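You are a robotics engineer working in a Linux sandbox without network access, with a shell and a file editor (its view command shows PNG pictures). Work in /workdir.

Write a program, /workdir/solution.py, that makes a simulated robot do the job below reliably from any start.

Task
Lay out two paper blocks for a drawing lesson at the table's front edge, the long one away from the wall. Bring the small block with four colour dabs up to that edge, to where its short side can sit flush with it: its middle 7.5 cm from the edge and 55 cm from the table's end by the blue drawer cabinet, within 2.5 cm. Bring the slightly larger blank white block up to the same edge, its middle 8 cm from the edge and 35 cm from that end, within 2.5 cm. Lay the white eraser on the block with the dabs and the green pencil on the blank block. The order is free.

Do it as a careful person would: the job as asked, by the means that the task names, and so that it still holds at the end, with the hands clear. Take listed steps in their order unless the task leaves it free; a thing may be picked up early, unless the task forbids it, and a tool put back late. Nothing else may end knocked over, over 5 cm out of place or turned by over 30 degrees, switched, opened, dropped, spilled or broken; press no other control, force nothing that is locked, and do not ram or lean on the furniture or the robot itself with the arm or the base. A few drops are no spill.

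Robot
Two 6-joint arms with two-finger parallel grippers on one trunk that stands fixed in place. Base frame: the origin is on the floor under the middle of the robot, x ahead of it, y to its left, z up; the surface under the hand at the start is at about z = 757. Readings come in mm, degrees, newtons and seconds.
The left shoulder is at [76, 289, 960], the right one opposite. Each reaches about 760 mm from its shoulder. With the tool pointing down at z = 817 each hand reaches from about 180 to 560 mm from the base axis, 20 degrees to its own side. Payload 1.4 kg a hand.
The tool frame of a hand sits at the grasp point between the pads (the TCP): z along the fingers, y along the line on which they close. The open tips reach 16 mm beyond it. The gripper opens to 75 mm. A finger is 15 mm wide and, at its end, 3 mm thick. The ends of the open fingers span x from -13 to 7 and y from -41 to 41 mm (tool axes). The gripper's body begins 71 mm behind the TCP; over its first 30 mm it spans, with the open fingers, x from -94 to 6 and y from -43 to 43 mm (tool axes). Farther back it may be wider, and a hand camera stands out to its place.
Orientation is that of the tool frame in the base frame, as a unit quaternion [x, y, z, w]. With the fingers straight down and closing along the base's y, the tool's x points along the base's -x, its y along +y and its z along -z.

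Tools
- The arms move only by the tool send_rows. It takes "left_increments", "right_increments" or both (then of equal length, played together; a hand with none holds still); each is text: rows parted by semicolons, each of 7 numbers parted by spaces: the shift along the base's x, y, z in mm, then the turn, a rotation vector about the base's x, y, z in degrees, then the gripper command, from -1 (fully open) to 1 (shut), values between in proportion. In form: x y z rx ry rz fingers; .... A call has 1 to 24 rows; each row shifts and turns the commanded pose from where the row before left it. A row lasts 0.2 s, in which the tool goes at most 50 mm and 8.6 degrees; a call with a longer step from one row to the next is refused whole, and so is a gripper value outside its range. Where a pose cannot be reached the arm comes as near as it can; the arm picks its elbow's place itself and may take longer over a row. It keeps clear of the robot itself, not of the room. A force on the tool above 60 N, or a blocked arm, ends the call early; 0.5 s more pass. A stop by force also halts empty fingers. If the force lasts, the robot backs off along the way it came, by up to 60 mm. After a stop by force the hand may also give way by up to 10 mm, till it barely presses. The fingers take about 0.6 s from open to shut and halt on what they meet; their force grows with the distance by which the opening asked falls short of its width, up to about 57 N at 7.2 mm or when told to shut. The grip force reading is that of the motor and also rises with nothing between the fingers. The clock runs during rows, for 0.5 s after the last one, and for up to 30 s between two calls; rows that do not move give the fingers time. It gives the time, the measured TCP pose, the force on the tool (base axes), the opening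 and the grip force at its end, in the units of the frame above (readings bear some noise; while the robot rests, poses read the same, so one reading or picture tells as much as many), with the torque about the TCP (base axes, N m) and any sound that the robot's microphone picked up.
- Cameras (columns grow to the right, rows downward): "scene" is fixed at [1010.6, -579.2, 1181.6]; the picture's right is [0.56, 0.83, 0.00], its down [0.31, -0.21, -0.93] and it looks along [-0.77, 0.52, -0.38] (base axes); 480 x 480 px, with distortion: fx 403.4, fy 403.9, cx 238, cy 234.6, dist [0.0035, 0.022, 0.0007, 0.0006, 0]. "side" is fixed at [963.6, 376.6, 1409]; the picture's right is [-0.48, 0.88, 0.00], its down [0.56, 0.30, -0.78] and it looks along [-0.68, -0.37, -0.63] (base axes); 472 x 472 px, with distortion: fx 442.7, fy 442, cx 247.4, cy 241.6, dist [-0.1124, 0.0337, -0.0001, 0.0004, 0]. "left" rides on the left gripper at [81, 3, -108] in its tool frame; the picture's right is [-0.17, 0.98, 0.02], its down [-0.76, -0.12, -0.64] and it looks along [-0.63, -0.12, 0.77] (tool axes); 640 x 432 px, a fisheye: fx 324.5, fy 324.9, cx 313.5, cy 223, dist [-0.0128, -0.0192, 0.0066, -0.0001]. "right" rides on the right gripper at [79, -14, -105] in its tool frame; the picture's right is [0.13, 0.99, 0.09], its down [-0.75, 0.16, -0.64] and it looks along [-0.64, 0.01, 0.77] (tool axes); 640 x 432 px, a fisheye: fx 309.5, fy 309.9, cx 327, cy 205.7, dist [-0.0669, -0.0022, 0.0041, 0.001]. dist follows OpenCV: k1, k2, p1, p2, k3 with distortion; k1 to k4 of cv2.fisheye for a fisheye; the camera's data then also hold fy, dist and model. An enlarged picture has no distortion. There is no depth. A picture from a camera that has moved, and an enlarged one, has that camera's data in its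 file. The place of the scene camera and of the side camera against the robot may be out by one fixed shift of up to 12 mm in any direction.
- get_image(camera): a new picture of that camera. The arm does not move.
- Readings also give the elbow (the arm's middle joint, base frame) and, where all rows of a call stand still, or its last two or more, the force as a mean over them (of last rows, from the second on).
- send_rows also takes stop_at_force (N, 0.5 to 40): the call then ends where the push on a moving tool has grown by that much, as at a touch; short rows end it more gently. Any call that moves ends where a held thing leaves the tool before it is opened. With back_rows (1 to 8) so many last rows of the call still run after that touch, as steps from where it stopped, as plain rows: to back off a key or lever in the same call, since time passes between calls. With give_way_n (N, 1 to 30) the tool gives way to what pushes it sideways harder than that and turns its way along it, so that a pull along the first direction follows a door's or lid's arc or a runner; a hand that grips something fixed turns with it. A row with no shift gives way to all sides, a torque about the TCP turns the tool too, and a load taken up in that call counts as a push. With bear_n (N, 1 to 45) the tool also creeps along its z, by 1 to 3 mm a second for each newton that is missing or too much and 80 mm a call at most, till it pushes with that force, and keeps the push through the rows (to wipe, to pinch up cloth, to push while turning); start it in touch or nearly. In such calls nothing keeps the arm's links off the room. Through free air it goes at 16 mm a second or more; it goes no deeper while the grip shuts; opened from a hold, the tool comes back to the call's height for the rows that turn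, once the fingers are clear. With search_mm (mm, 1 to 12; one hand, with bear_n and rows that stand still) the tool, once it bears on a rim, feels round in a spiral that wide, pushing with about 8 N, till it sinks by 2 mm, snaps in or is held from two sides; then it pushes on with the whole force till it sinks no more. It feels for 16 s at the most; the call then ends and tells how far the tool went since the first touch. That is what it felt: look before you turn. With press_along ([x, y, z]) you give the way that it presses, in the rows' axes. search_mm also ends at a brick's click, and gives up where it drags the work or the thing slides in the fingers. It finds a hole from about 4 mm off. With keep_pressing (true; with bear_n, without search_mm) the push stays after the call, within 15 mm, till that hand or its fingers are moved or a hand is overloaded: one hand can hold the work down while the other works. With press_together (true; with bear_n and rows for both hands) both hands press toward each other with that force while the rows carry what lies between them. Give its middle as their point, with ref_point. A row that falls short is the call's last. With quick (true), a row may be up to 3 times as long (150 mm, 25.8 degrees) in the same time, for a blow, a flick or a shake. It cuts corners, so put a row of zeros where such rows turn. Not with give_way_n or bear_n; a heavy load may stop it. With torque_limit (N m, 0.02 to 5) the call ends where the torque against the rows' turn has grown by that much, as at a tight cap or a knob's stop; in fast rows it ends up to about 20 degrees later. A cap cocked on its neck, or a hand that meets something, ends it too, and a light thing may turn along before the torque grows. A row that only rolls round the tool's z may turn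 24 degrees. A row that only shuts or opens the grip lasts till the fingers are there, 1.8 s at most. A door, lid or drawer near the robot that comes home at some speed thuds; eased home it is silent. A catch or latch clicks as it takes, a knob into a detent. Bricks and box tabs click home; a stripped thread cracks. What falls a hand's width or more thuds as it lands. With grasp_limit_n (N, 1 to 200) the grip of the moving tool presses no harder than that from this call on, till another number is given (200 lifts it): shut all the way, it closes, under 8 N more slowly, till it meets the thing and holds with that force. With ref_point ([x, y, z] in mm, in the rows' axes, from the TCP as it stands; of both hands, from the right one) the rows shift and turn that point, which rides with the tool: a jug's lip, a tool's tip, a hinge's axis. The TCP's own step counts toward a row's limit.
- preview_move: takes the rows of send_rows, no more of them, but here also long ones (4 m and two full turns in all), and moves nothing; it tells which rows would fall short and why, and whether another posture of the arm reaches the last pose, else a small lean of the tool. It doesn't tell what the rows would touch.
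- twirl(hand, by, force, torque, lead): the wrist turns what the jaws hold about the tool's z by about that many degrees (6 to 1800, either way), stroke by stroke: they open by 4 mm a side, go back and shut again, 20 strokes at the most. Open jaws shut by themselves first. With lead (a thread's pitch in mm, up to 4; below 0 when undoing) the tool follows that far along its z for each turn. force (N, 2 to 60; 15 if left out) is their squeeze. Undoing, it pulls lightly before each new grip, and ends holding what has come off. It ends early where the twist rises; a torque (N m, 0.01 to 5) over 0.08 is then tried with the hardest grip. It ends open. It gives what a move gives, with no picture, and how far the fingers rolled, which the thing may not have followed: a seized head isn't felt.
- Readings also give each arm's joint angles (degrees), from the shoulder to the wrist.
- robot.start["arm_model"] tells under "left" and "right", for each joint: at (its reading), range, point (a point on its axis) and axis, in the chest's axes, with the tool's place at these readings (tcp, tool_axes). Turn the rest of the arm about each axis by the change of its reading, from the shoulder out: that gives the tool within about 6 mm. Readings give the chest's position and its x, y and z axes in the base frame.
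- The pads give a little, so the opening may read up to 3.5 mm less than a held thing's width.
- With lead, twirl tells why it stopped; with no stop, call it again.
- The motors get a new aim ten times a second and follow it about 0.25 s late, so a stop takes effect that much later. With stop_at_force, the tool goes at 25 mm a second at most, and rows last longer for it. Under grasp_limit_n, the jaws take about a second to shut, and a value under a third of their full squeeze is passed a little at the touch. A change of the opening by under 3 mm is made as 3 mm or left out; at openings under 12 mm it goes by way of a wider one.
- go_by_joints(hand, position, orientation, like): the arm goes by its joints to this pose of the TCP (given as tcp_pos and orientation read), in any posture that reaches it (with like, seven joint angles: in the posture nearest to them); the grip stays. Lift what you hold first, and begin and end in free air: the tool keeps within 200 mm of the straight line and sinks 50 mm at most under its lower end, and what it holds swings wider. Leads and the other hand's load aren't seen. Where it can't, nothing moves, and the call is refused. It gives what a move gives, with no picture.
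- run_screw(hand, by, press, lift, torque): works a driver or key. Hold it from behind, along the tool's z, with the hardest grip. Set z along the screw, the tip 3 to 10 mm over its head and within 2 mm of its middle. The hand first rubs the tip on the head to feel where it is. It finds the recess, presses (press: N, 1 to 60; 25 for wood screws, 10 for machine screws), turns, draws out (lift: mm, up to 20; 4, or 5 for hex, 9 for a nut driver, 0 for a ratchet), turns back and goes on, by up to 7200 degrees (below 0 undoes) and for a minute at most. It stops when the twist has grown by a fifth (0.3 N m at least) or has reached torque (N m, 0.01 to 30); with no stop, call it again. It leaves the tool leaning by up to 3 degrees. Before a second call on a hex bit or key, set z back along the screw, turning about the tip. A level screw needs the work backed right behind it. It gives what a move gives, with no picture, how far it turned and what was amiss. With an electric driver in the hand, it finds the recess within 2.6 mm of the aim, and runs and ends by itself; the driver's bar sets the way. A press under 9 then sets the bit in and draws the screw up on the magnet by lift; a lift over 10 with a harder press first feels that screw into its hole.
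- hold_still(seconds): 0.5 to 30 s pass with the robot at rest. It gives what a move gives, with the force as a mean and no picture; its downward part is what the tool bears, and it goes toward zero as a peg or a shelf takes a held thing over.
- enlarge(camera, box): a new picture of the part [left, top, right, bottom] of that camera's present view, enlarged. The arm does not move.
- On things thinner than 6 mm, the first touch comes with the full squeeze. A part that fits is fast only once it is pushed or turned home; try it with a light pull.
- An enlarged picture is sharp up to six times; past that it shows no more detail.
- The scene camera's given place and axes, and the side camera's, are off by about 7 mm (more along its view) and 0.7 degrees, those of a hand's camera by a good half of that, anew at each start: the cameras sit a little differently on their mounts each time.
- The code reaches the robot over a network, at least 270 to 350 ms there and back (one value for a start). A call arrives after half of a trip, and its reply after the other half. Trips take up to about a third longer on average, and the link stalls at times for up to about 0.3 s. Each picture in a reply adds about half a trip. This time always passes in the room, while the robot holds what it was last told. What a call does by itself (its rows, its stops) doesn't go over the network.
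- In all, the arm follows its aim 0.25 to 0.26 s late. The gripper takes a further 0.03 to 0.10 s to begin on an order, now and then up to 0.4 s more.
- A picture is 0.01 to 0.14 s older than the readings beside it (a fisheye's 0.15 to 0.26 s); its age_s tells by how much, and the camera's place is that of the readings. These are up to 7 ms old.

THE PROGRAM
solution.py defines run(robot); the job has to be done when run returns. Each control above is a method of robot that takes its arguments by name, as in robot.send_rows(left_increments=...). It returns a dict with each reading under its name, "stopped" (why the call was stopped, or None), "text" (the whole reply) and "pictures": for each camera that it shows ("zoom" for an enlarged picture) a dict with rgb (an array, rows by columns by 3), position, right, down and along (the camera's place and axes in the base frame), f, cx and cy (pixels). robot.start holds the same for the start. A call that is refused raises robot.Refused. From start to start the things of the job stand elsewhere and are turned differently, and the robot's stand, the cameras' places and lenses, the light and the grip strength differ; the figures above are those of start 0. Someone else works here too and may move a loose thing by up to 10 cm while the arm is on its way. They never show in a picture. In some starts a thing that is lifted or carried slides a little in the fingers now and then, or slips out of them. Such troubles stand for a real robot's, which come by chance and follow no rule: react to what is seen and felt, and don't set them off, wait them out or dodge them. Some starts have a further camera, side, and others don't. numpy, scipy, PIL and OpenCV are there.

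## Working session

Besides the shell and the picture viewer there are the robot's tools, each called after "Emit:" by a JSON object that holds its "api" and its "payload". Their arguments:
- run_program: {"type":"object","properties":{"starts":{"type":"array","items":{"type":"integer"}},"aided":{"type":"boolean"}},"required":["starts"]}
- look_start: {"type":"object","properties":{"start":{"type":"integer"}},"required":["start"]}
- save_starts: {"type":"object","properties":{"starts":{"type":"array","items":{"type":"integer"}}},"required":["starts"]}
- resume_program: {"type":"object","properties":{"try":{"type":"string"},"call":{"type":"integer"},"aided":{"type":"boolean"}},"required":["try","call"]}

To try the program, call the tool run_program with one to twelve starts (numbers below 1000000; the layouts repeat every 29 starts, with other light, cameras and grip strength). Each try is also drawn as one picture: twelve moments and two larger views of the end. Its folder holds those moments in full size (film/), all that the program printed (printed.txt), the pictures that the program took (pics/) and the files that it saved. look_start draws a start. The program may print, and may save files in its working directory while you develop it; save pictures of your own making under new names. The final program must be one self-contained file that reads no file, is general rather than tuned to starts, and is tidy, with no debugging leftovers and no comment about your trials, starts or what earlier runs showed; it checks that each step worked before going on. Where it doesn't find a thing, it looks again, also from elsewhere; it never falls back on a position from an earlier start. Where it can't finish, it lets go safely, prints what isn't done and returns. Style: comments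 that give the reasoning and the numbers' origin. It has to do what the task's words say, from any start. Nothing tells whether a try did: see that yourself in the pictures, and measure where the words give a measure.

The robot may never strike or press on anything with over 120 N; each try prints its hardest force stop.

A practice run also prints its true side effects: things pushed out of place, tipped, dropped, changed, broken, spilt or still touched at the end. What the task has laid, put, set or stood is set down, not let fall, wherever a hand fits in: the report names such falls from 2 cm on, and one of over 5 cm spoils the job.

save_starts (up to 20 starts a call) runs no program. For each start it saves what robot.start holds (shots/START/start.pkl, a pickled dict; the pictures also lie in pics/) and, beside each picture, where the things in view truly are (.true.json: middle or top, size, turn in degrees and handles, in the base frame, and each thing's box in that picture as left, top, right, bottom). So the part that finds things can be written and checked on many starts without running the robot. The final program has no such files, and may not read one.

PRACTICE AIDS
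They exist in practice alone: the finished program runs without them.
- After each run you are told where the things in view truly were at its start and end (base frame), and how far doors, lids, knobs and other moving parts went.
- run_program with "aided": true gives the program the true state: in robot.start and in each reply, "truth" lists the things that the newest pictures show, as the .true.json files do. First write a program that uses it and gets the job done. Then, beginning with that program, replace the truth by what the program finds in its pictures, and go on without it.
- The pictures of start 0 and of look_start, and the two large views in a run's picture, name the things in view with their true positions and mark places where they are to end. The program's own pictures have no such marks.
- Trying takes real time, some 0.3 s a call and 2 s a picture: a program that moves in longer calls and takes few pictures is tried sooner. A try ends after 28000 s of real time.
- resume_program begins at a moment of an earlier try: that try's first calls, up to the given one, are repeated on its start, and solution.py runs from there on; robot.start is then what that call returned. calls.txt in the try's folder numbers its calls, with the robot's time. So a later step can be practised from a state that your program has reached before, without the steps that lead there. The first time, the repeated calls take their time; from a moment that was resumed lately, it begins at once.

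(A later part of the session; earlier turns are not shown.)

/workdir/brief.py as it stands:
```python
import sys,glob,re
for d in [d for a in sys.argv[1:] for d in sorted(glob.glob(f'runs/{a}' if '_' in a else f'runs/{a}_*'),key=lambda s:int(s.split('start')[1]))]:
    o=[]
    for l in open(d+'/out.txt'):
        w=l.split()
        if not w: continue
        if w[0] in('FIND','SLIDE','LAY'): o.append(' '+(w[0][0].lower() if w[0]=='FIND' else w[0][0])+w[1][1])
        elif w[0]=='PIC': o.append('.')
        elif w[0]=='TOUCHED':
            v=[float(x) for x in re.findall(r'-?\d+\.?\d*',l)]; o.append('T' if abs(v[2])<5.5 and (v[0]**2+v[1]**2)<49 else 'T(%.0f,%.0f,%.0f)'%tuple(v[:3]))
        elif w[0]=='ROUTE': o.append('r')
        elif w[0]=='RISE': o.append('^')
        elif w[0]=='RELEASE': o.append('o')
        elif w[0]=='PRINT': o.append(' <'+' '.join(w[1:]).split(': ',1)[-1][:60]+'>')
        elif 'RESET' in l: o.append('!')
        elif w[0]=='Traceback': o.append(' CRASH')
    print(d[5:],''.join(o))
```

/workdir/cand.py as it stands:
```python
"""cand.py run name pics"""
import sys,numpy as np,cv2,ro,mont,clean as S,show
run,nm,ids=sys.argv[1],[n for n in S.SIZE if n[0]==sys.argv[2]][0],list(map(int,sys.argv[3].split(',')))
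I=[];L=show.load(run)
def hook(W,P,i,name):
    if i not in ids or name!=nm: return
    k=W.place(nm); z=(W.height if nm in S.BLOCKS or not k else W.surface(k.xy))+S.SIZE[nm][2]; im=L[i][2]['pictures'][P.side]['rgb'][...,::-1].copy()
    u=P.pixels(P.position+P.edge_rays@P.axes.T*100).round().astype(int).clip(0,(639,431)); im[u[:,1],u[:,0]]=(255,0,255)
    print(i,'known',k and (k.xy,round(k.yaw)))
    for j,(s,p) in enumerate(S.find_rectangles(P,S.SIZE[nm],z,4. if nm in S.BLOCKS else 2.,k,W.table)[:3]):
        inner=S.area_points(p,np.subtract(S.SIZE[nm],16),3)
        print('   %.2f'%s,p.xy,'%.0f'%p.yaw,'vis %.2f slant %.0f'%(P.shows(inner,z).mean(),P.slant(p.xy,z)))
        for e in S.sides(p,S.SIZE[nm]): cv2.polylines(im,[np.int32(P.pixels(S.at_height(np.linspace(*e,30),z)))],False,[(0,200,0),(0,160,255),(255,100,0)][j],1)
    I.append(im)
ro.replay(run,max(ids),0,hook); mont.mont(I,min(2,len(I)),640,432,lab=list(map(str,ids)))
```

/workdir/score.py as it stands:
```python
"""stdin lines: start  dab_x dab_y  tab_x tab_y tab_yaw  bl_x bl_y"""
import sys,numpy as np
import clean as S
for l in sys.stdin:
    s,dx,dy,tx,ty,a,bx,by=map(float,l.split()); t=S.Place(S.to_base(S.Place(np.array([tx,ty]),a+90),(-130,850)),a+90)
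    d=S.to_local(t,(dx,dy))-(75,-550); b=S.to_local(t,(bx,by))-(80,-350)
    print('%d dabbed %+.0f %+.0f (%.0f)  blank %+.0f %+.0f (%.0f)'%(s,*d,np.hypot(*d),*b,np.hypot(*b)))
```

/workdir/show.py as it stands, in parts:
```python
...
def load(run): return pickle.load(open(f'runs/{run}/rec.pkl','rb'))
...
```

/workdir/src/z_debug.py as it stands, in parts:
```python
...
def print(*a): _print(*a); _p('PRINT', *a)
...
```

Emit:
{"api": "run_program", "payload": {"starts": [4,15,27,23,17,28,38,1,2,3]}}

```text
start 4: the program ran to its end; ended at 239 s after 173 calls; force stops 0; side effects: none; picture: runs/008_start4/film.png
truly, at the start (base frame, mm): postcard block middle [473.0, 58.0, 762.0], turned -84.0 degrees; painting table front top [414.0, -270.0, 758.0], turned -84.0 degrees; sketch block middle [426.0, 245.0, 762.0], turned -84.0 degrees; eraser middle [375.0, -209.0, 764.0], turned 106.0 degrees; sketching pencil middle [344.0, 343.0, 762.0], turned -157.0 degrees; round brush middle [626.0, -187.0, 773.0], turned 89.0 degrees
truly, at the end (base frame, mm): postcard block middle [329.0, 23.0, 762.0], turned -84.0 degrees; painting table front top [414.0, -270.0, 758.0], turned -84.0 degrees; sketch block middle [312.0, 222.0, 762.0], turned -84.0 degrees; eraser middle [333.0, 16.0, 772.0], turned 6.0 degrees; sketching pencil middle [307.0, 227.0, 770.0], turned 153.0 degrees
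truly, parts that move: sketchbook cover turns from 0 (shut) to 180 (open) degrees: 180 at the start, 180 to 180 on the way, 180 at the end; painted page turns from 0 (shut) to 180 (open) degrees: -0 at the start, -0 to -0 on the way, -0 at the end

start 15: the program ran to its end; ended at 296 s after 223 calls; force stops 0; side effects: none; picture: runs/008_start15/film.png
truly, at the start (base frame, mm): postcard block middle [511.0, -60.0, 771.0], turned -89.0 degrees; painting table front top [402.0, -342.0, 768.0], turned -95.0 degrees; sketch block middle [517.0, 154.0, 771.0], turned -95.0 degrees; eraser middle [485.0, -242.0, 773.0], turned -91.0 degrees; sketching pencil middle [556.0, 316.0, 771.0], turned -107.0 degrees; round brush middle [607.0, -335.0, 782.0], turned 85.0 degrees; crimson paint pan middle [630.0, -508.0, 776.0], turned -101.0 degrees; ochre yellow paint pan middle [621.0, -552.0, 776.0], turned -100.0 degrees; forest green paint pan middle [613.0, -596.0, 776.0], turned -101.0 degrees; white paint pan middle [605.0, -640.0, 776.0], turned -100.0 degrees; rose madder paint pan middle [657.0, -512.0, 776.0], turned -101.0 degrees; lemon yellow paint pan middle [648.0, -556.0, 776.0], turned -100.0 degrees
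truly, at the end (base frame, mm): postcard block middle [377.0, -38.0, 771.0], turned -92.0 degrees; painting table front top [402.0, -342.0, 768.0], turned -95.0 degrees; sketch block middle [399.0, 165.0, 771.0], turned -95.0 degrees; eraser middle [371.0, -36.0, 781.0], turned 178.0 degrees; sketching pencil middle [391.0, 168.0, 779.0], turned 142.0 degrees; round brush middle [607.0, -335.0, 782.0], turned 85.0 degrees
truly, parts that move: sketchbook cover turns from 0 (shut) to 180 (open) degrees: 180 at the start, 180 to 180 on the way, 180 at the end; painted page turns from 0 (shut) to 180 (open) degrees: -0 at the start, -0 to -0 on the way, -0 at the end

start 27: the program ran to its end; ended at 257 s after 189 calls; force stops 0; side effects: none; picture: runs/008_start27/film.png
truly, at the start (base frame, mm): postcard block middle [439.0, -122.0, 762.0], turned -84.0 degrees; painting table front top [412.0, -341.0, 758.0], turned -84.0 degrees; sketch block middle [391.0, 195.0, 762.0], turned -84.0 degrees; eraser middle [330.0, -206.0, 764.0], turned 18.0 degrees; sketching pencil middle [436.0, 357.0, 762.0], turned -121.0 degrees; round brush middle [612.0, -293.0, 773.0], turned 97.0 degrees; crimson paint pan middle [668.0, -467.0, 767.0], turned -93.0 degrees; ochre yellow paint pan middle [666.0, -512.0, 767.0], turned -93.0 degrees; forest green paint pan middle [664.0, -557.0, 767.0], turned -93.0 degrees; white paint pan middle [662.0, -601.0, 767.0], turned -93.0 degrees; rose madder paint pan middle [696.0, -468.0, 767.0], turned -93.0 degrees; lemon yellow paint pan middle [693.0, -513.0, 767.0], turned -93.0 degrees; pine green paint pan middle [691.0, -559.0, 767.0], turned -93.0 degrees; blue grey paint pan middle [689.0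, -605.0, 767.0], turned -93.0 degrees; carmine paint pan middle [723.0, -471.0, 767.0], turned -93.0 degrees; olive green paint pan middle [721.0, -516.0, 767.0], turned -93.0 degrees
truly, at the end (base frame, mm): postcard block middle [323.0, -44.0, 762.0], turned -83.0 degrees; painting table front top [412.0, -341.0, 758.0], turned -84.0 degrees; sketch block middle [310.0, 150.0, 762.0], turned -85.0 degrees; eraser middle [327.0, -48.0, 772.0], turned 7.0 degrees; sketching pencil middle [299.0, 155.0, 770.0], turned 152.0 degrees; round brush middle [612.0, -293.0, 773.0], turned 97.0 degrees
truly, parts that move: sketchbook cover turns from 0 (shut) to 180 (open) degrees: 180 at the start, 180 to 180 on the way, 180 at the end; painted page turns from 0 (shut) to 180 (open) degrees: -0 at the start, -0 to -0 on the way, -0 at the end

start 23: the program ran to its end; ended at 268 s after 184 calls; force stops 0; side effects: none; picture: runs/008_start23/film.png
truly, at the start (base frame, mm): postcard block middle [456.0, -38.0, 760.0], turned -92.0 degrees; painting table front top [396.0, -282.0, 756.0], turned -86.0 degrees; sketch block middle [417.0, 231.0, 760.0], turned -86.0 degrees; eraser middle [521.0, -207.0, 762.0], turned 100.0 degrees; sketching pencil middle [383.0, 354.0, 759.0], turned 28.0 degrees; forest green paint pan middle [624.0, -482.0, 764.0], turned -97.0 degrees; white paint pan middle [618.0, -526.0, 764.0], turned -97.0 degrees; ochre yellow paint pan middle [629.0, -437.0, 764.0], turned -97.0 degrees; crimson paint pan middle [635.0, -393.0, 764.0], turned -97.0 degrees; pine green paint pan middle [651.0, -486.0, 764.0], turned -97.0 degrees; blue grey paint pan middle [645.0, -531.0, 764.0], turned -97.0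 degrees; lemon yellow paint pan middle [657.0, -440.0, 764.0], turned -97.0 degrees; rose madder paint pan middle [662.0, -395.0, 764.0], turned -97.0 degrees; round brush middle [576.0, -225.0, 771.0], turned 93.0 degrees; black paint pan middle [678.0, -490.0, 764.0], turned -97.0 degrees; raw umber paint pan middle [672.0, -534.0, 764.0], turned -97.0 degrees
truly, at the end (base frame, mm): postcard block middle [323.0, 13.0, 760.0], turned -86.0 degrees; painting table front top [396.0, -282.0, 756.0], turned -86.0 degrees; sketch block middle [313.0, 212.0, 760.0], turned -86.0 degrees; eraser middle [322.0, 10.0, 770.0], turned 93.0 degrees; sketching pencil middle [315.0, 210.0, 767.0], turned -29.0 degrees; round brush middle [576.0, -225.0, 771.0], turned 93.0 degrees; crimson paint pan middle [635.0, -393.0, 764.0], turned -97.0 degrees; ochre yellow paint pan middle [629.0, -437.0, 764.0], turned -97.0 degrees
truly, parts that move: sketchbook cover turns from 0 (shut) to 180 (open) degrees: 180 at the start, 180 to 180 on the way, 180 at the end; painted page turns from 0 (shut) to 180 (open) degrees: -0 at the start, -0 to -0 on the way, -0 at the end

start 17: the program ran to its end; ended at 337 s after 227 calls; force stops 0; side effects: none; picture: runs/008_start17/film.png
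truly, at the start (base frame, mm): postcard block middle [495.0, -125.0, 755.0], turned -88.0 degrees; painting table front top [446.0, -300.0, 751.0], turned -88.0 degrees; sketch block middle [539.0, 62.0, 755.0], turned -83.0 degrees; eraser middle [509.0, -270.0, 757.0], turned 11.0 degrees; sketching pencil middle [528.0, 364.0, 755.0], turned -167.0 degrees; round brush middle [671.0, -244.0, 766.0], turned 88.0 degrees; crimson paint pan middle [639.0, -414.0, 760.0], turned -97.0 degrees; rose madder paint pan middle [666.0, -416.0, 760.0], turned -97.0 degrees; ochre yellow paint pan middle [633.0, -458.0, 760.0], turned -97.0 degrees
truly, at the end (base frame, mm): postcard block middle [385.0, -3.0, 755.0], turned -88.0 degrees; painting table front top [446.0, -300.0, 751.0], turned -88.0 degrees; sketch block middle [382.0, 191.0, 755.0], turned -89.0 degrees; eraser middle [383.0, -5.0, 765.0], turned 2.0 degrees; sketching pencil middle [372.0, 195.0, 763.0], turned 148.0 degrees
truly, parts that move: sketchbook cover turns from 0 (shut) to 180 (open) degrees: 180 at the start, 180 to 180 on the way, 180 at the end; painted page turns from 0 (shut) to 180 (open) degrees: -0 at the start, -0 to -0 on the way, -0 at the end
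dabbed block: the right hand met no surface

start 28: the program ran to its end; ended at 258 s after 178 calls; force stops 0; side effects: none; picture: runs/008_start28/film.png
truly, at the start (base frame, mm): postcard block middle [533.0, -91.0, 762.0], turned -101.0 degrees; painting table front top [416.0, -419.0, 758.0], turned -94.0 degrees; sketch block middle [515.0, 53.0, 762.0], turned -94.0 degrees; eraser middle [436.0, -417.0, 764.0], turned 125.0 degrees; sketching pencil middle [453.0, 275.0, 762.0], turned 21.0 degrees; round brush middle [615.0, -368.0, 773.0], turned 86.0 degrees
truly, at the end (base frame, mm): postcard block middle [382.0, -117.0, 762.0], turned -94.0 degrees; painting table front top [416.0, -419.0, 758.0], turned -94.0 degrees; sketch block middle [399.0, 83.0, 762.0], turned -94.0 degrees; eraser middle [380.0, -121.0, 772.0], turned 177.0 degrees; sketching pencil middle [405.0, 75.0, 770.0], turned -37.0 degrees; round brush middle [615.0, -368.0, 773.0], turned 86.0 degrees
truly, parts that move: sketchbook cover turns from 0 (shut) to 180 (open) degrees: 180 at the start, 180 to 180 on the way, 180 at the end; painted page turns from 0 (shut) to 180 (open) degrees: -0 at the start, -0 to -0 on the way, -0 at the end

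start 38: the program ran to its end; ended at 313 s after 222 calls; force stops 0; side effects: none; picture: runs/008_start38/film.png
truly, at the start (base frame, mm): postcard block middle [558.0, -110.0, 761.0], turned -99.0 degrees; painting table front top [438.0, -312.0, 757.0], turned -91.0 degrees; sketch block middle [512.0, 164.0, 761.0], turned -91.0 degrees; eraser middle [385.0, -187.0, 763.0], turned -136.0 degrees; sketching pencil middle [542.0, 337.0, 760.0], turned -74.0 degrees; ochre yellow paint pan middle [647.0, -510.0, 765.0], turned -99.0 degrees; forest green paint pan middle [640.0, -555.0, 765.0], turned -99.0 degrees; crimson paint pan middle [655.0, -466.0, 765.0], turned -99.0 degrees; white paint pan middle [633.0, -598.0, 765.0], turned -99.0 degrees; lemon yellow paint pan middle [675.0, -514.0, 765.0], turned -99.0 degrees; pine green paint pan middle [667.0, -560.0, 765.0], turned -99.0 degrees; rose madder paint pan middle [682.0, -470.0, 765.0], turned -99.0 degrees; blue grey paint pan middle [660.0, -605.0, 765.0], turned -99.0 degrees; round brush middle [662.0, -290.0, 771.0], turned 90.0 degrees; olive green paint pan middle [701.0, -520.0, 765.0], turned -99.0 degrees; black paint pan middle [694.0, -565.0, 765.0], turned -99.0 degrees
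truly, at the end (base frame, mm): postcard block middle [393.0, -4.0, 761.0], turned -86.0 degrees; painting table front top [438.0, -312.0, 757.0], turned -91.0 degrees; sketch block middle [402.0, 188.0, 761.0], turned -91.0 degrees; eraser middle [388.0, -2.0, 771.0], turned -175.0 degrees; sketching pencil middle [402.0, 181.0, 768.0], turned -34.0 degrees; round brush middle [662.0, -290.0, 771.0], turned 90.0 degrees
truly, parts that move: sketchbook cover turns from 0 (shut) to 180 (open) degrees: 180 at the start, 180 to 180 on the way, 180 at the end; painted page turns from 0 (shut) to 180 (open) degrees: -0 at the start, -0 to -0 on the way, -0 at the end

start 1: the program ran to its end; ended at 247 s after 179 calls; force stops 0; side effects: none; picture: runs/008_start1/film.png
truly, at the start (base frame, mm): postcard block middle [455.0, -42.0, 766.0], turned -83.0 degrees; painting table front top [456.0, -338.0, 762.0], turned -83.0 degrees; sketch block middle [497.0, 138.0, 766.0], turned -87.0 degrees; eraser middle [377.0, -192.0, 768.0], turned 27.0 degrees; sketching pencil middle [476.0, 389.0, 765.0], turned -31.0 degrees; crimson paint pan middle [699.0, -469.0, 770.0], turned -89.0 degrees; ochre yellow paint pan middle [700.0, -514.0, 770.0], turned -89.0 degrees; forest green paint pan middle [701.0, -558.0, 770.0], turned -89.0 degrees; round brush middle [656.0, -288.0, 777.0], turned 97.0 degrees; white paint pan middle [701.0, -603.0, 770.0], turned -89.0 degrees; rose madder paint pan middle [727.0, -468.0, 770.0], turned -89.0 degrees; lemon yellow paint pan middle [727.0, -513.0, 770.0], turned -89.0 degrees; pine green paint pan middle [728.0, -559.0, 770.0], turned -89.0 degrees; blue grey paint pan middle [729.0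, -605.0, 770.0], turned -89.0 degrees; carmine paint pan middle [754.0, -469.0, 770.0], turned -89.0 degrees; olive green paint pan middle [755.0, -514.0, 770.0], turned -89.0 degrees
truly, at the end (base frame, mm): postcard block middle [368.0, -46.0, 766.0], turned -83.0 degrees; painting table front top [456.0, -338.0, 762.0], turned -83.0 degrees; sketch block middle [344.0, 153.0, 766.0], turned -83.0 degrees; eraser middle [367.0, -50.0, 776.0], turned 8.0 degrees; sketching pencil middle [351.0, 151.0, 773.0], turned -26.0 degrees
truly, parts that move: sketchbook cover turns from 0 (shut) to 180 (open) degrees: 180 at the start, 180 to 180 on the way, 180 at the end; painted page turns from 0 (shut) to 180 (open) degrees: -0 at the start, -0 to -0 on the way, -0 at the end

start 2: the program ran to its end; ended at 283 s after 199 calls; force stops 0; side effects: none; picture: runs/008_start2/film.png
truly, at the start (base frame, mm): postcard block middle [439.0, -22.0, 766.0], turned -84.0 degrees; painting table front top [429.0, -311.0, 762.0], turned -84.0 degrees; sketch block middle [394.0, 159.0, 766.0], turned -84.0 degrees; eraser middle [456.0, -356.0, 768.0], turned -85.0 degrees; sketching pencil middle [422.0, 408.0, 765.0], turned -69.0 degrees; round brush middle [610.0, -251.0, 777.0], turned 91.0 degrees
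truly, at the end (base frame, mm): postcard block middle [344.0, -20.0, 766.0], turned -84.0 degrees; painting table front top [429.0, -311.0, 762.0], turned -84.0 degrees; sketch block middle [327.0, 179.0, 766.0], turned -84.0 degrees; eraser middle [340.0, -26.0, 776.0], turned 6.0 degrees; sketching pencil middle [334.0, 174.0, 773.0], turned -27.0 degrees; round brush middle [610.0, -251.0, 777.0], turned 91.0 degrees
truly, parts that move: sketchbook cover turns from 0 (shut) to 180 (open) degrees: 180 at the start, 180 to 180 on the way, 180 at the end; painted page turns from 0 (shut) to 180 (open) degrees: -0 at the start, -0 to -0 on the way, -0 at the end

start 3: the program ran to its end; ended at 273 s after 194 calls; force stops 0; side effects: none; picture: runs/008_start3/film.png
truly, at the start (base frame, mm): postcard block middle [429.0, -84.0, 773.0], turned -96.0 degrees; painting table front top [358.0, -358.0, 769.0], turned -96.0 degrees; sketch block middle [461.0, 176.0, 773.0], turned -96.0 degrees; eraser middle [320.0, -278.0, 775.0], turned 32.0 degrees; sketching pencil middle [461.0, 348.0, 773.0], turned 128.0 degrees; round brush middle [541.0, -315.0, 784.0], turned 80.0 degrees
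truly, at the end (base frame, mm): postcard block middle [337.0, -53.0, 773.0], turned -96.0 degrees; painting table front top [358.0, -358.0, 769.0], turned -96.0 degrees; sketch block middle [365.0, 146.0, 773.0], turned -96.0 degrees; eraser middle [337.0, -56.0, 783.0], turned 83.0 degrees; sketching pencil middle [353.0, 156.0, 781.0], turned 141.0 degrees; round brush middle [541.0, -315.0, 784.0], turned 80.0 degrees; crimson paint pan middle [582.0, -529.0, 778.0], turned -102.0 degrees
truly, parts that move: painted page turns from 0 (shut) to 180 (open) degrees: -0 at the start, -0 to -0 on the way, -0 at the end; sketchbook cover turns from 0 (shut) to 180 (open) degrees: 180 at the start, 180 to 180 on the way, 180 at the end
```

```bash
cd /workdir && export OMP_NUM_THREADS=1 OPENBLAS_NUM_THREADS=1 && python3 score.py <<'E'
4 329 23 414 -270 -84 312 222
15 377 -38 402 -342 -95 399 165
27 323 -44 412 -341 -84 310 150
23 323 13 396 -282 -86 313 212
17 385 -3 446 -300 -88 382 191
28 382 -117 416 -419 -94 399 83
38 393 -4 438 -312 -91 402 188
1 368 -46 456 -338 -83 344 153
2 344 -20 429 -311 -84 327 179
3 337 -53 358 -358 -96 365 146
E
python3 brief.py 008; grep -B24 -A6 PRINT runs/008_start17/out.txt | cut -c1-150
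```

```text
4 dabbed +1 +0 (1)  blank -0 -0 (0)
15 dabbed +4 +1 (4)  blank +3 +5 (6)
27 dabbed -2 +5 (5)  blank -0 -1 (1)
23 dabbed +3 -1 (3)  blank +2 -1 (2)
17 dabbed +4 -1 (5)  blank +3 -7 (8)
28 dabbed +0 -1 (1)  blank -2 -0 (2)
38 dabbed +5 +7 (9)  blank +5 -1 (5)
1 dabbed +3 +1 (3)  blank -1 +1 (2)
2 dabbed +1 -2 (2)  blank -0 -2 (2)
3 dabbed +2 +1 (3)  blank +4 +2 (5)
008_start1 ............. fb. Sb.T(0,-0,6).r.r.^ fb. fd. Sd.T.r.^ fd. fe. Le.TTo fe. fp. Lp.T.To fp. fb. fd. fe. fp.
008_start2 ............. fb. Sb.T.^..T.r.r.r.^ fb. fd. Sd.T.r.^ fd. fe. Le.TTo fe. fp. Lp.T.To fp. fb. fd. fe. fp.
008_start3 ............. fb. Sb.T.^..T.r.^ fb. fd. Sd.T.r.^ fd. fe. Le.TTo fe. fp. Lp.T.To fp. fb. fd. fe. fp.
008_start4 ............. fb. Sb.T.r.^ fb. fd. Sd.T.r.^ fd. fe. Le.TTo fe. fp. Lp.T.To fp. fb. fd. fe. fp.
008_start15 ............. fb. Sb.T.r.^ fb. fd. Sd.T.r.r.r.^ fd. Sd.T.r.r.r.^ fd. fe. Le.TTo fe. fp. Lp.T.To fp. fb. fd. fe. fp.
008_start17 ............. fe.... fb. Sb.T(1,-1,-7).r.^ fb. fd. Sd. <the right hand met no surface>^ fd. Sd.T(-1,-1,-10).r.^ fd. fe. Le.T(1,-0,-9)T(2,-0,-8)o fe. fp. Lp.T(0,-0,-7).T(2,-1,-6)o fp. fb. fd. fe. fp.
008_start23 ............. fe.... fb. Sb.T.r.^ fb. fd. Sd.T.r.^ fd. fe. Le.TTo fe. fp. Lp.T.To fp. fb. fd. fe. fp.
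008_start27 ............. fb. Sb.T.r.r.r.^ fb. fd. Sd.T.r.r.^ fd. fe. Le.TTo fe. fp. Lp.T.To fp. fb. fd. fe. fp.
008_start28 ............. fb. Sb.T.r.^ fb. fd. Sd..T.r.^ fd. fe. Le.TT(-0,0,6)o fe. fp. Lp.T.To fp. fb. fd. fe. fp.
008_start38 ............. fb. Sb.T.r.^ fb. fd. Sd.T.r.r.r.^ fd. Sd.T.r.r.r.^ fd. fe. Le.TTo fe. fp. Lp.T.To fp. fb. fd. fe. fp.
     l t 101.8 tip [252.2 329.9 966.4] lag [ 2.1 -0.1 -1. ] [ 0.2 -0.3  0.1] F [ 3.5 -0.5  1.8] gap 0.0 41.2  
     r t 104.7 tip [ 479.4 -126.2  898.3] lag [ 1.7 -1.7  1. ] [ 0.3 -0.4 -0.3] F [-10.4  -4.1  -3.1] gap 0.0 37.5  
   PIC 66 right edges [0, 1] table (273 546 2.3) 757.5 dq [ 0.4  0.6  0.3  0.5  0.3 -0. ]
      saw dabbed block (484 -122 2.0) table (185 -675 -0.2) 4
      saw blank block (368 193 1.2) table (82 -356 -1.0) 3
      saw eraser (498 -267 12.0) table (194 -821 9.8) 0
SLIDE [dabbed block] call 67
     r t 108.2 tip [ 456.9 -125.6  812.5] lag [-1.6 -2.4 -3.4] [-0.2  0.6 -0.3] F [5.3 1.4 0.5] gap 75.1 0.0  
   PIC 68 right edges [0, 1] table (273 546 2.2) 758.1 dq [0.4 0.5 0.3 0.7 0.3 0.1]
      saw dabbed block (483 -123 2.0) table (185 -675 -0.2) 4
TOUCH [[ 458.2 -123.5  766.7] ] call 69
     r t 110.5 tip [ 462.  -123.1  796.2] lag [3.6 0.2 9.6] [ 0.5 -0.8 -0.3] F [-0.3 -1.6  2. ] gap 75.1 0.1  
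     r t 111.5 tip [ 456.8 -124.5  786.5] lag [ 0.9 -0.8  3.7] [ 0.   0.  -0.2] F [-6.1 -3.7  0.5] gap 75.1 0.1  
     r t 112.6 tip [ 457.1 -124.5  781.8] lag [ 0.4 -1.5  3. ] [ 0.2  0.  -0.3] F [-5.8 -2.4  1.4] gap 75.1 0.0  
     r t 113.7 tip [ 459.3 -123.3  781. ] lag [ 1.8 -0.9  6.3] [ 0.4 -0.4 -0.3] F [-4.8 -2.2  1.2] gap 75.1 0.0  
     r t 114.7 tip [ 456.8 -123.4  775.9] lag [ 0.1 -0.8  5.1] [ 0.3 -0.1 -0.2] F [-8.4 -4.3  1. ] gap 75.1 0.1  
     r t 115.8 tip [ 458.  -122.1  774.1] lag [1.3 0.5 7.4] [ 0.5 -0.4 -0.2] F [ 0.2 -1.   2.1] gap 75.1 0.0  
     r t 116.8 tip [ 458.8 -122.1  769.8] lag [2.1 0.5 7.1] [ 0.5 -0.4 -0.2] F [-0.1 -0.1  1.9] gap 75.1 0.2  
     r t 117.9 tip [ 458.9 -121.8  765.5] lag [2.2 0.8 6.8] [ 0.5 -0.5 -0.2] F [-1.  -0.4  2.2] gap 75.1 0.0  
     r t 119.0 tip [ 458.7 -121.8  762.3] lag [2.1 0.9 7.6] [ 0.3 -0.4 -0.2] F [ 0.6 -0.4  1.5] gap 75.1 0.0  
     r t 120.0 tip [ 459.3 -121.6  757.6] lag [2.7 1.  6.9] [ 0.5 -0.5 -0.2] F [0.6 0.5 1.8] gap 75.1 0.1  
     r t 121.1 tip [ 457.3 -122.1  751.7] lag [0.8 0.6 5. ] [ 0.3 -0.2 -0.2] F [3.1 0.6 1.3] gap 75.1 0.0  
     r t 122.1 tip [ 458.  -122.2  748.6] lag [1.6 0.5 5.8] [ 0.3 -0.2 -0.2] F [-1.3 -0.8  1.6] gap 75.1 0.1  
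     r t 123.2 tip [ 458.4 -121.5  747.5] lag [1.9 1.2 8.8] [ 0.5 -0.4 -0.2] F [3.3 1.2 2.5] gap 75.1 0.1  
PRINT dabbed block: the right hand met no surface
BACK_OFF [] call 82
RISE [] call 82
     r t 124.2 tip [ 458.4 -121.6  747.5] lag [ 0.  -0.1  6. ] [-0.  0. -0.] F [2.4 1.  2.6] gap 75.1 0.0  
     r t 125.3 tip [ 457.7 -121.8  748.1] lag [-0.6 -0.3 -1.5] [-0.1  0.1 -0. ] F [-4.8 -2.   1.1] gap 75.1 0.1  
     r t 126.4 tip [ 457.6 -122.   748.4] lag [-0.7 -0.5 -4.2] [-0.2  0.2 -0. ] F [-1.5 -1.6  0. ] gap 75.1 0.1  
     r t 127.4 tip [ 455.7 -122.9  748.9] lag [-2.5 -1.3 -6.7] [-0.2  0.5  0. ] F [ 1.  -0.8 -1.5] gap 75.1 0.1  
```

```bash
cd /workdir && export OMP_NUM_THREADS=1 OPENBLAS_NUM_THREADS=1 && grep -v '^     [lr] t' runs/008_start17/out.txt | grep -A14 PRINT | cut -c1-120;  python3 - <<'E'
import json,glob
for s in list(range(0,32,3))+[17]:
    f=sorted(glob.glob(f'shots/{s}/**/*.true.json',recursive=True))
    d={}
    for g in f:
        j=json.load(open(g)); j=j if isinstance(j,list) else j.get('things',j)
        for t in j: d[t['name']]=t.get('size')
    print(s,[d.get(k) for k in('postcard block','sketch block','eraser','sketching pencil')])
E
for s in 15 38; do grep -v '^     [lr] t' runs/008_start$s/out.txt | sed -n '/SLIDE .dabbed/,/LAY/p' | grep 'SLIDE\|saw dab\|TOUCHED\|PIC\|RISE' | cut -c1-100 | awk '/PIC/{printf "%s %s ",$2,$3;next}1'; done
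```

```text
PRINT dabbed block: the right hand met no surface
BACK_OFF [] call 82
RISE [] call 82
FIND [dabbed block] call 88
   PIC 89 right edges [0, 1] table (273 545 2.2) 758.8 dq [ 0.4  0.5  0.2  0.9  0.3 -0. ]
      saw dabbed block (555 -85 1.6) table (258 -641 -0.6) 4
      saw blank block (369 193 1.1) table (82 -357 -1.1) 3
      saw eraser (496 -268 12.0) table (192 -821 9.9) 0
SLIDE [dabbed block] call 90
   PIC 91 right edges [1] table (273 546 2.1) 758.9 dq [0.5 0.5 0.2 0.9 0.3 0.1]
      saw dabbed block (554 -84 1.5) table (257 -639 -0.6) 4
TOUCH [[529.  -84.5 767. ] ] call 92
  TOUCHED [-1.3 -0.9 -9.8] lean 9
   PIC 103 right edges [] table (273 545 2.1) 759.0 dq [0.4 0.4 0.2 0.9 0.3 0.1]
      saw dabbed block (554 -84 1.5) table (257 -639 -0.6) 3
0 [[105.0, 148.0, 8.0], [120.0, 160.0, 8.0], [50.0, 21.0, 12.0], [171.0, 8.0, 7.0]]
3 [[105.0, 148.0, 8.0], [120.0, 160.0, 8.0], [50.0, 21.0, 12.0], [171.0, 8.0, 7.0]]
6 [[105.0, 148.0, 8.0], [120.0, 160.0, 8.0], [50.0, 21.0, 12.0], [171.0, 8.0, 7.0]]
9 [[105.0, 148.0, 8.0], [120.0, 160.0, 8.0], [50.0, 21.0, 12.0], [171.0, 8.0, 7.0]]
12 [[105.0, 148.0, 8.0], [120.0, 160.0, 8.0], [50.0, 21.0, 12.0], [171.0, 8.0, 7.0]]
15 [[105.0, 148.0, 8.0], [120.0, 160.0, 8.0], [50.0, 21.0, 12.0], [171.0, 8.0, 7.0]]
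18 [[105.0, 148.0, 8.0], [120.0, 160.0, 8.0], [50.0, 21.0, 12.0], [171.0, 8.0, 7.0]]
21 [[105.0, 148.0, 8.0], [120.0, 160.0, 8.0], [50.0, 21.0, 12.0], [171.0, 8.0, 7.0]]
24 [[105.0, 148.0, 8.0], [120.0, 160.0, 8.0], [50.0, 21.0, 12.0], [171.0, 8.0, 7.0]]
27 [[105.0, 148.0, 8.0], [120.0, 160.0, 8.0], [50.0, 21.0, 12.0], [171.0, 8.0, 7.0]]
30 [[105.0, 148.0, 8.0], [120.0, 160.0, 8.0], [50.0, 21.0, 12.0], [171.0, 8.0, 7.0]]
17 [[105.0, 148.0, 8.0], [120.0, 160.0, 8.0], [50.0, 21.0, 12.0], [171.0, 8.0, 7.0]]
SLIDE [dabbed block] call 50
51 right       saw dabbed block (513 -68 0.1) table (212 -559 6.6) 4
  TOUCHED [ 0.5 -0.1  0.5] lean 7
60 right       saw dabbed block (512 -69 0.1) table (212 -559 6.6) 4
75 right       saw dabbed block (397 -35 5.1) table (93 -538 11.6) 4
81 right       saw dabbed block (385 -19 2.2) table (80 -524 8.7) 3
87 right       saw dabbed block (378 -49 -0.4) table (76 -555 6.1) 3
RISE [] call 88
94 right       saw dabbed block (376 -50 -0.2) table (74 -557 6.3) 4
SLIDE [dabbed block] call 95
96 right       saw dabbed block (376 -50 -0.1) table (74 -556 6.4) 4
  TOUCHED [-1.9 -0.9 -0. ] lean 3
105 right       saw dabbed block (376 -50 -0.1) table (74 -556 6.4) 4
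111 right       saw dabbed block (378 -44 -1.9) table (75 -550 4.7) 4
116 right       saw dabbed block (379 -43 -2.8) table (77 -549 3.7) 4
121 right       saw dabbed block (379 -43 -2.9) table (77 -549 3.7) 4
RISE [] call 122
127 right       saw dabbed block (379 -44 -2.9) table (76 -550 3.6) 4
129 right       saw dabbed block (378 -44 -3.1) table (76 -550 3.6) 4
SLIDE [dabbed block] call 52
53 right       saw dabbed block (559 -129 -10.9) table (249 -649 -8.0) 4
  TOUCHED [1.7 0.3 1.3] lean 9
60 right       saw dabbed block (558 -130 -10.9) table (249 -648 -7.9) 3
79 right       saw dabbed block (371 -19 5.2) table (56 -546 8.2) 3
85 right       saw dabbed block (414 -21 2.6) table (100 -544 5.5) 3
91 right       saw dabbed block (368 -23 3.6) table (54 -548 6.5) 3
RISE [] call 92
99 right       saw dabbed block (396 -22 3.8) table (82 -545 6.7) 3
SLIDE [dabbed block] call 100
101 right       saw dabbed block (396 -22 4.0) table (81 -545 6.8) 4
  TOUCHED [0.5 1.2 1.2] lean 3
111 right       saw dabbed block (396 -23 4.0) table (81 -545 6.8) 3
117 right       saw dabbed block (395 -24 4.0) table (81 -545 6.8) 3
122 right       saw dabbed block (395 -23 3.9) table (80 -545 6.6) 3
127 right       saw dabbed block (390 -21 2.8) table (75 -543 5.5) 3
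RISE [] call 128
132 right       saw dabbed block (393 -23 2.6) table (78 -545 5.4) 3
134 right       saw dabbed block (393 -23 2.7) table (79 -545 5.6) 4
```

```bash
cd /workdir && export OMP_NUM_THREADS=1 OPENBLAS_NUM_THREADS=1 && python3 cand.py 008_start38 d 79,85,91,111; cp pics/m.png pics/m1.png; python3 show.py 008_start15:60,75,81,87 008_start38:79,91;  sed -n '/SLIDE .dabbed/,/RISE/p' runs/008_start15/out.txt | sed -n '/TOUCHED/,/RISE/p' | head -42| cut -c1-125
```

```text
79 known (array([389.9, -23.6]), -3)
   0.46 [378.3 -20.6] 4 vis 0.83 slant 47
   0.31 [486.3  75.4] 45 vis 0.92 slant 67
   0.24 [394.3 167.4] -4 vis 0.34 slant 68
85 known (array([389.4, -25.3]), -3)
   0.41 [410.7 -19.8] 4 vis 0.86 slant 50
   0.26 [398.7 164.2] 0 vis 0.69 slant 67
   0.18 [374.7 100.2] 86 vis 0.77 slant 60
91 known (array([389.1, -25.8]), -3)
   0.41 [375.  -23.1] 4 vis 0.90 slant 48
   0.36 [383.   56.9] 0 vis 0.54 slant 58
   0.28 [511.   16.9] -65 vis 0.86 slant 67
111 known (array([395.9, -22.8]), 4)
   0.46 [393.7 -24.8] 4 vis 0.78 slant 40
   0.39 [393.7  91.2] 0 vis 0.41 slant 58
   0.26 [397.7 163.2] 4 vis 0.01 slant 66
  TOUCHED [ 0.5 -0.1  0.5] lean 7
   PIC 60 right edges [1] table (366 511 -6.5) 766.3 dq [-2.1  0.3  0.3  1.1  0.3  0.7]
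      saw dabbed block (512 -69 0.1) table (212 -559 6.6) 4
     r t 84.7 tip [488.4 -69.  775.5] lag [ 3.5 -1.3 12.3] [ 0.6 -0.8 -0.3] F [3.1 1.5 4.6] gap 74.9 0.0  
  ROUTE [(199 -558 -0.5) (187 -557 -1.1) (174 -557 -1.7) (162 -556 -2.3) (149 -555 -2.9) (137 -554 -3.5) (125 -553 -4.1) (112
     r t 86.0 tip [487.3 -68.1 776.2] lag [14.2 -2.9 13.1] [ 1.  -2.4 -0.3] F [9.9 2.9 4.7] gap 74.9 0.0  
     r t 87.3 tip [462.5 -56.6 776.2] lag [12.1  3.8 13. ] [ 1.1 -2.6 -0.1] F [5.5 3.5 3.6] gap 74.9 0.0  
     r t 88.5 tip [454.8 -59.4 775.7] lag [15.2  5.6 12.5] [ 1.8 -3.5  0. ] F [ 0.2 -2.2  3.1] gap 74.9 0.1  
     r t 89.7 tip [441.4 -59.  775.9] lag [17.   5.3 12.5] [ 1.8 -3.4 -0.2] F [8.6 3.3 4. ] gap 74.9 0.0  
     r t 91.0 tip [424.3 -56.9 775.9] lag [14.2  4.5 12.4] [ 1.8 -2.8  0.1] F [6.8 2.5 4.3] gap 74.9 0.1  
     r t 91.9 tip [414.5 -54.7 775.7] lag [13.7  3.8 12.2] [ 1.7 -2.3 -0.4] F [ 1.7 -0.9  4.8] gap 74.9 0.0  
     r t 93.1 tip [405.2 -51.9 776. ] lag [15.9  3.4 12.5] [ 1.9 -2.5 -0.1] F [4.4 0.7 4.7] gap 74.9 0.1  
     r t 94.3 tip [390.7 -47.  776.2] lag [15.6  5.3 12.7] [ 2.1 -2.8 -0.1] F [4.7 2.  4.4] gap 74.9 0.0  
     r t 95.5 tip [380.1 -45.4 776. ] lag [17.1  6.2 12.5] [ 2.5 -3.2 -0.4] F [5.2 1.7 4.7] gap 74.9 0.1  
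     r t 96.7 tip [365.5 -43.1 776.2] lag [16.3  6.9 12.6] [ 2.8 -3.4 -0.1] F [5.  1.8 5.6] gap 74.9 0.1  
     r t 97.9 tip [354.2 -39.7 776.4] lag [16.5  8.8 12.7] [ 2.8 -3.  -0.1] F [4.6 1.5 6.1] gap 74.9 0.0  
     r t 98.9 tip [354.1 -40.  776.2] lag [16.6 10.6 12.6] [ 3.1 -3.2 -0.2] F [3.5 0.1 6.8] gap 74.9 0.1  
     r t 99.9 tip [353.9 -40.2 776.4] lag [16.7 12.3 12.8] [ 3.3 -3.3 -0.3] F [3.2 2.2 5.2] gap 74.9 0.1  
   PIC 75 right edges [1] table (365 511 -6.5) 767.1 dq [-2.2  0.3  0.2  1.3  0.3  0.6]
      saw dabbed block (397 -35 5.1) table (93 -538 11.6) 4
  ROUTE [(87 -542 1.2) (81 -546 -2.6) (75 -550 -6.5)]
     r t 101.5 tip [350.7 -41.2 775.9] lag [20.1 11.4 12.5] [ 3.1 -3.7 -0.4] F [4.4 1.4 5.5] gap 74.9 0.1  
     r t 102.8 tip [341.1 -40.2 776.1] lag [20.5 11.6 12.7] [ 3.  -3.6 -0.4] F [3.9 1.4 5.7] gap 74.9 0.1  
     r t 103.7 tip [332.5 -40.2 776.1] lag [18.9 11.9 12.6] [ 3.  -3.5 -0.2] F [4.8 2.5 3.7] gap 74.9 0.0  
     r t 104.7 tip [332.4 -40.7 775.9] lag [17.3 12.  12.4] [ 3.  -3.3 -0.2] F [3.6 0.6 5.7] gap 74.9 0.1  
     r t 105.7 tip [332.4 -41.  776. ] lag [15.6 11.8 12.5] [ 3.1 -3.1 -0.2] F [0.5 0.  5.4] gap 74.9 0.0  
   PIC 81 right edges [1] table (365 511 -6.5) 767.2 dq [-2.2  0.3  0.2  1.3  0.4  0.6]
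      saw dabbed block (385 -19 2.2) table (80 -524 8.7) 3
  ROUTE [(78 -533 -0.7) (77 -541 -3.6) (75 -550 -6.5)]
     r t 107.3 tip [330.3 -44.  776. ] lag [17.4 14.4 12.7] [ 3.1 -3.5  0.3] F [4.5 3.8 4.3] gap 74.9 0.1  
     r t 108.3 tip [322.2 -52.5 775.9] lag [14.8 13.8 12.5] [ 3.2 -3.2  0.6] F [3.9 2.7 4.6] gap 74.9 0.0  
     r t 109.4 tip [322.2 -55.3 776.2] lag [15.2 16.2 12.8] [ 3.5 -3.5  1. ] F [5.  5.8 4.5] gap 74.9 0.1  
     r t 110.4 tip [322.1 -56.6 775.9] lag [15.3 17.3 12.5] [ 3.6 -3.6  1.1] F [2.9 3.7 5.4] gap 74.9 0.1  
     r t 111.4 tip [322.  -57.1 775.8] lag [15.2 18.1 12.4] [ 3.6 -3.7  0.9] F [2.4 4.2 5.6] gap 74.9 0.0  
   PIC 87 right edges [1] table (366 511 -6.5) 767.1 dq [-2.2  0.2  0.3  1.2  0.4  0.7]
      saw dabbed block (378 -49 -0.4) table (76 -555 6.1) 3
RISE [] call 88
  TOUCHED [-1.9 -0.9 -0. ] lean 3
   PIC 105 right edges [] table (366 511 -6.5) 766.9 dq [-2.2  0.3  0.3  1.2  0.5  0.6]
      saw dabbed block (376 -50 -0.1) table (74 -556 6.4) 4
     r t 135.4 tip [349.3 -50.8 774.7] lag [ 0.6 -1.9 11.7] [-0.2 -0.2 -0.1] F [-1.5 -1.6  5.4] gap 74.5 0.2  
  ROUTE [(75 -553 -3.3) (75 -550 -6.5)]
```

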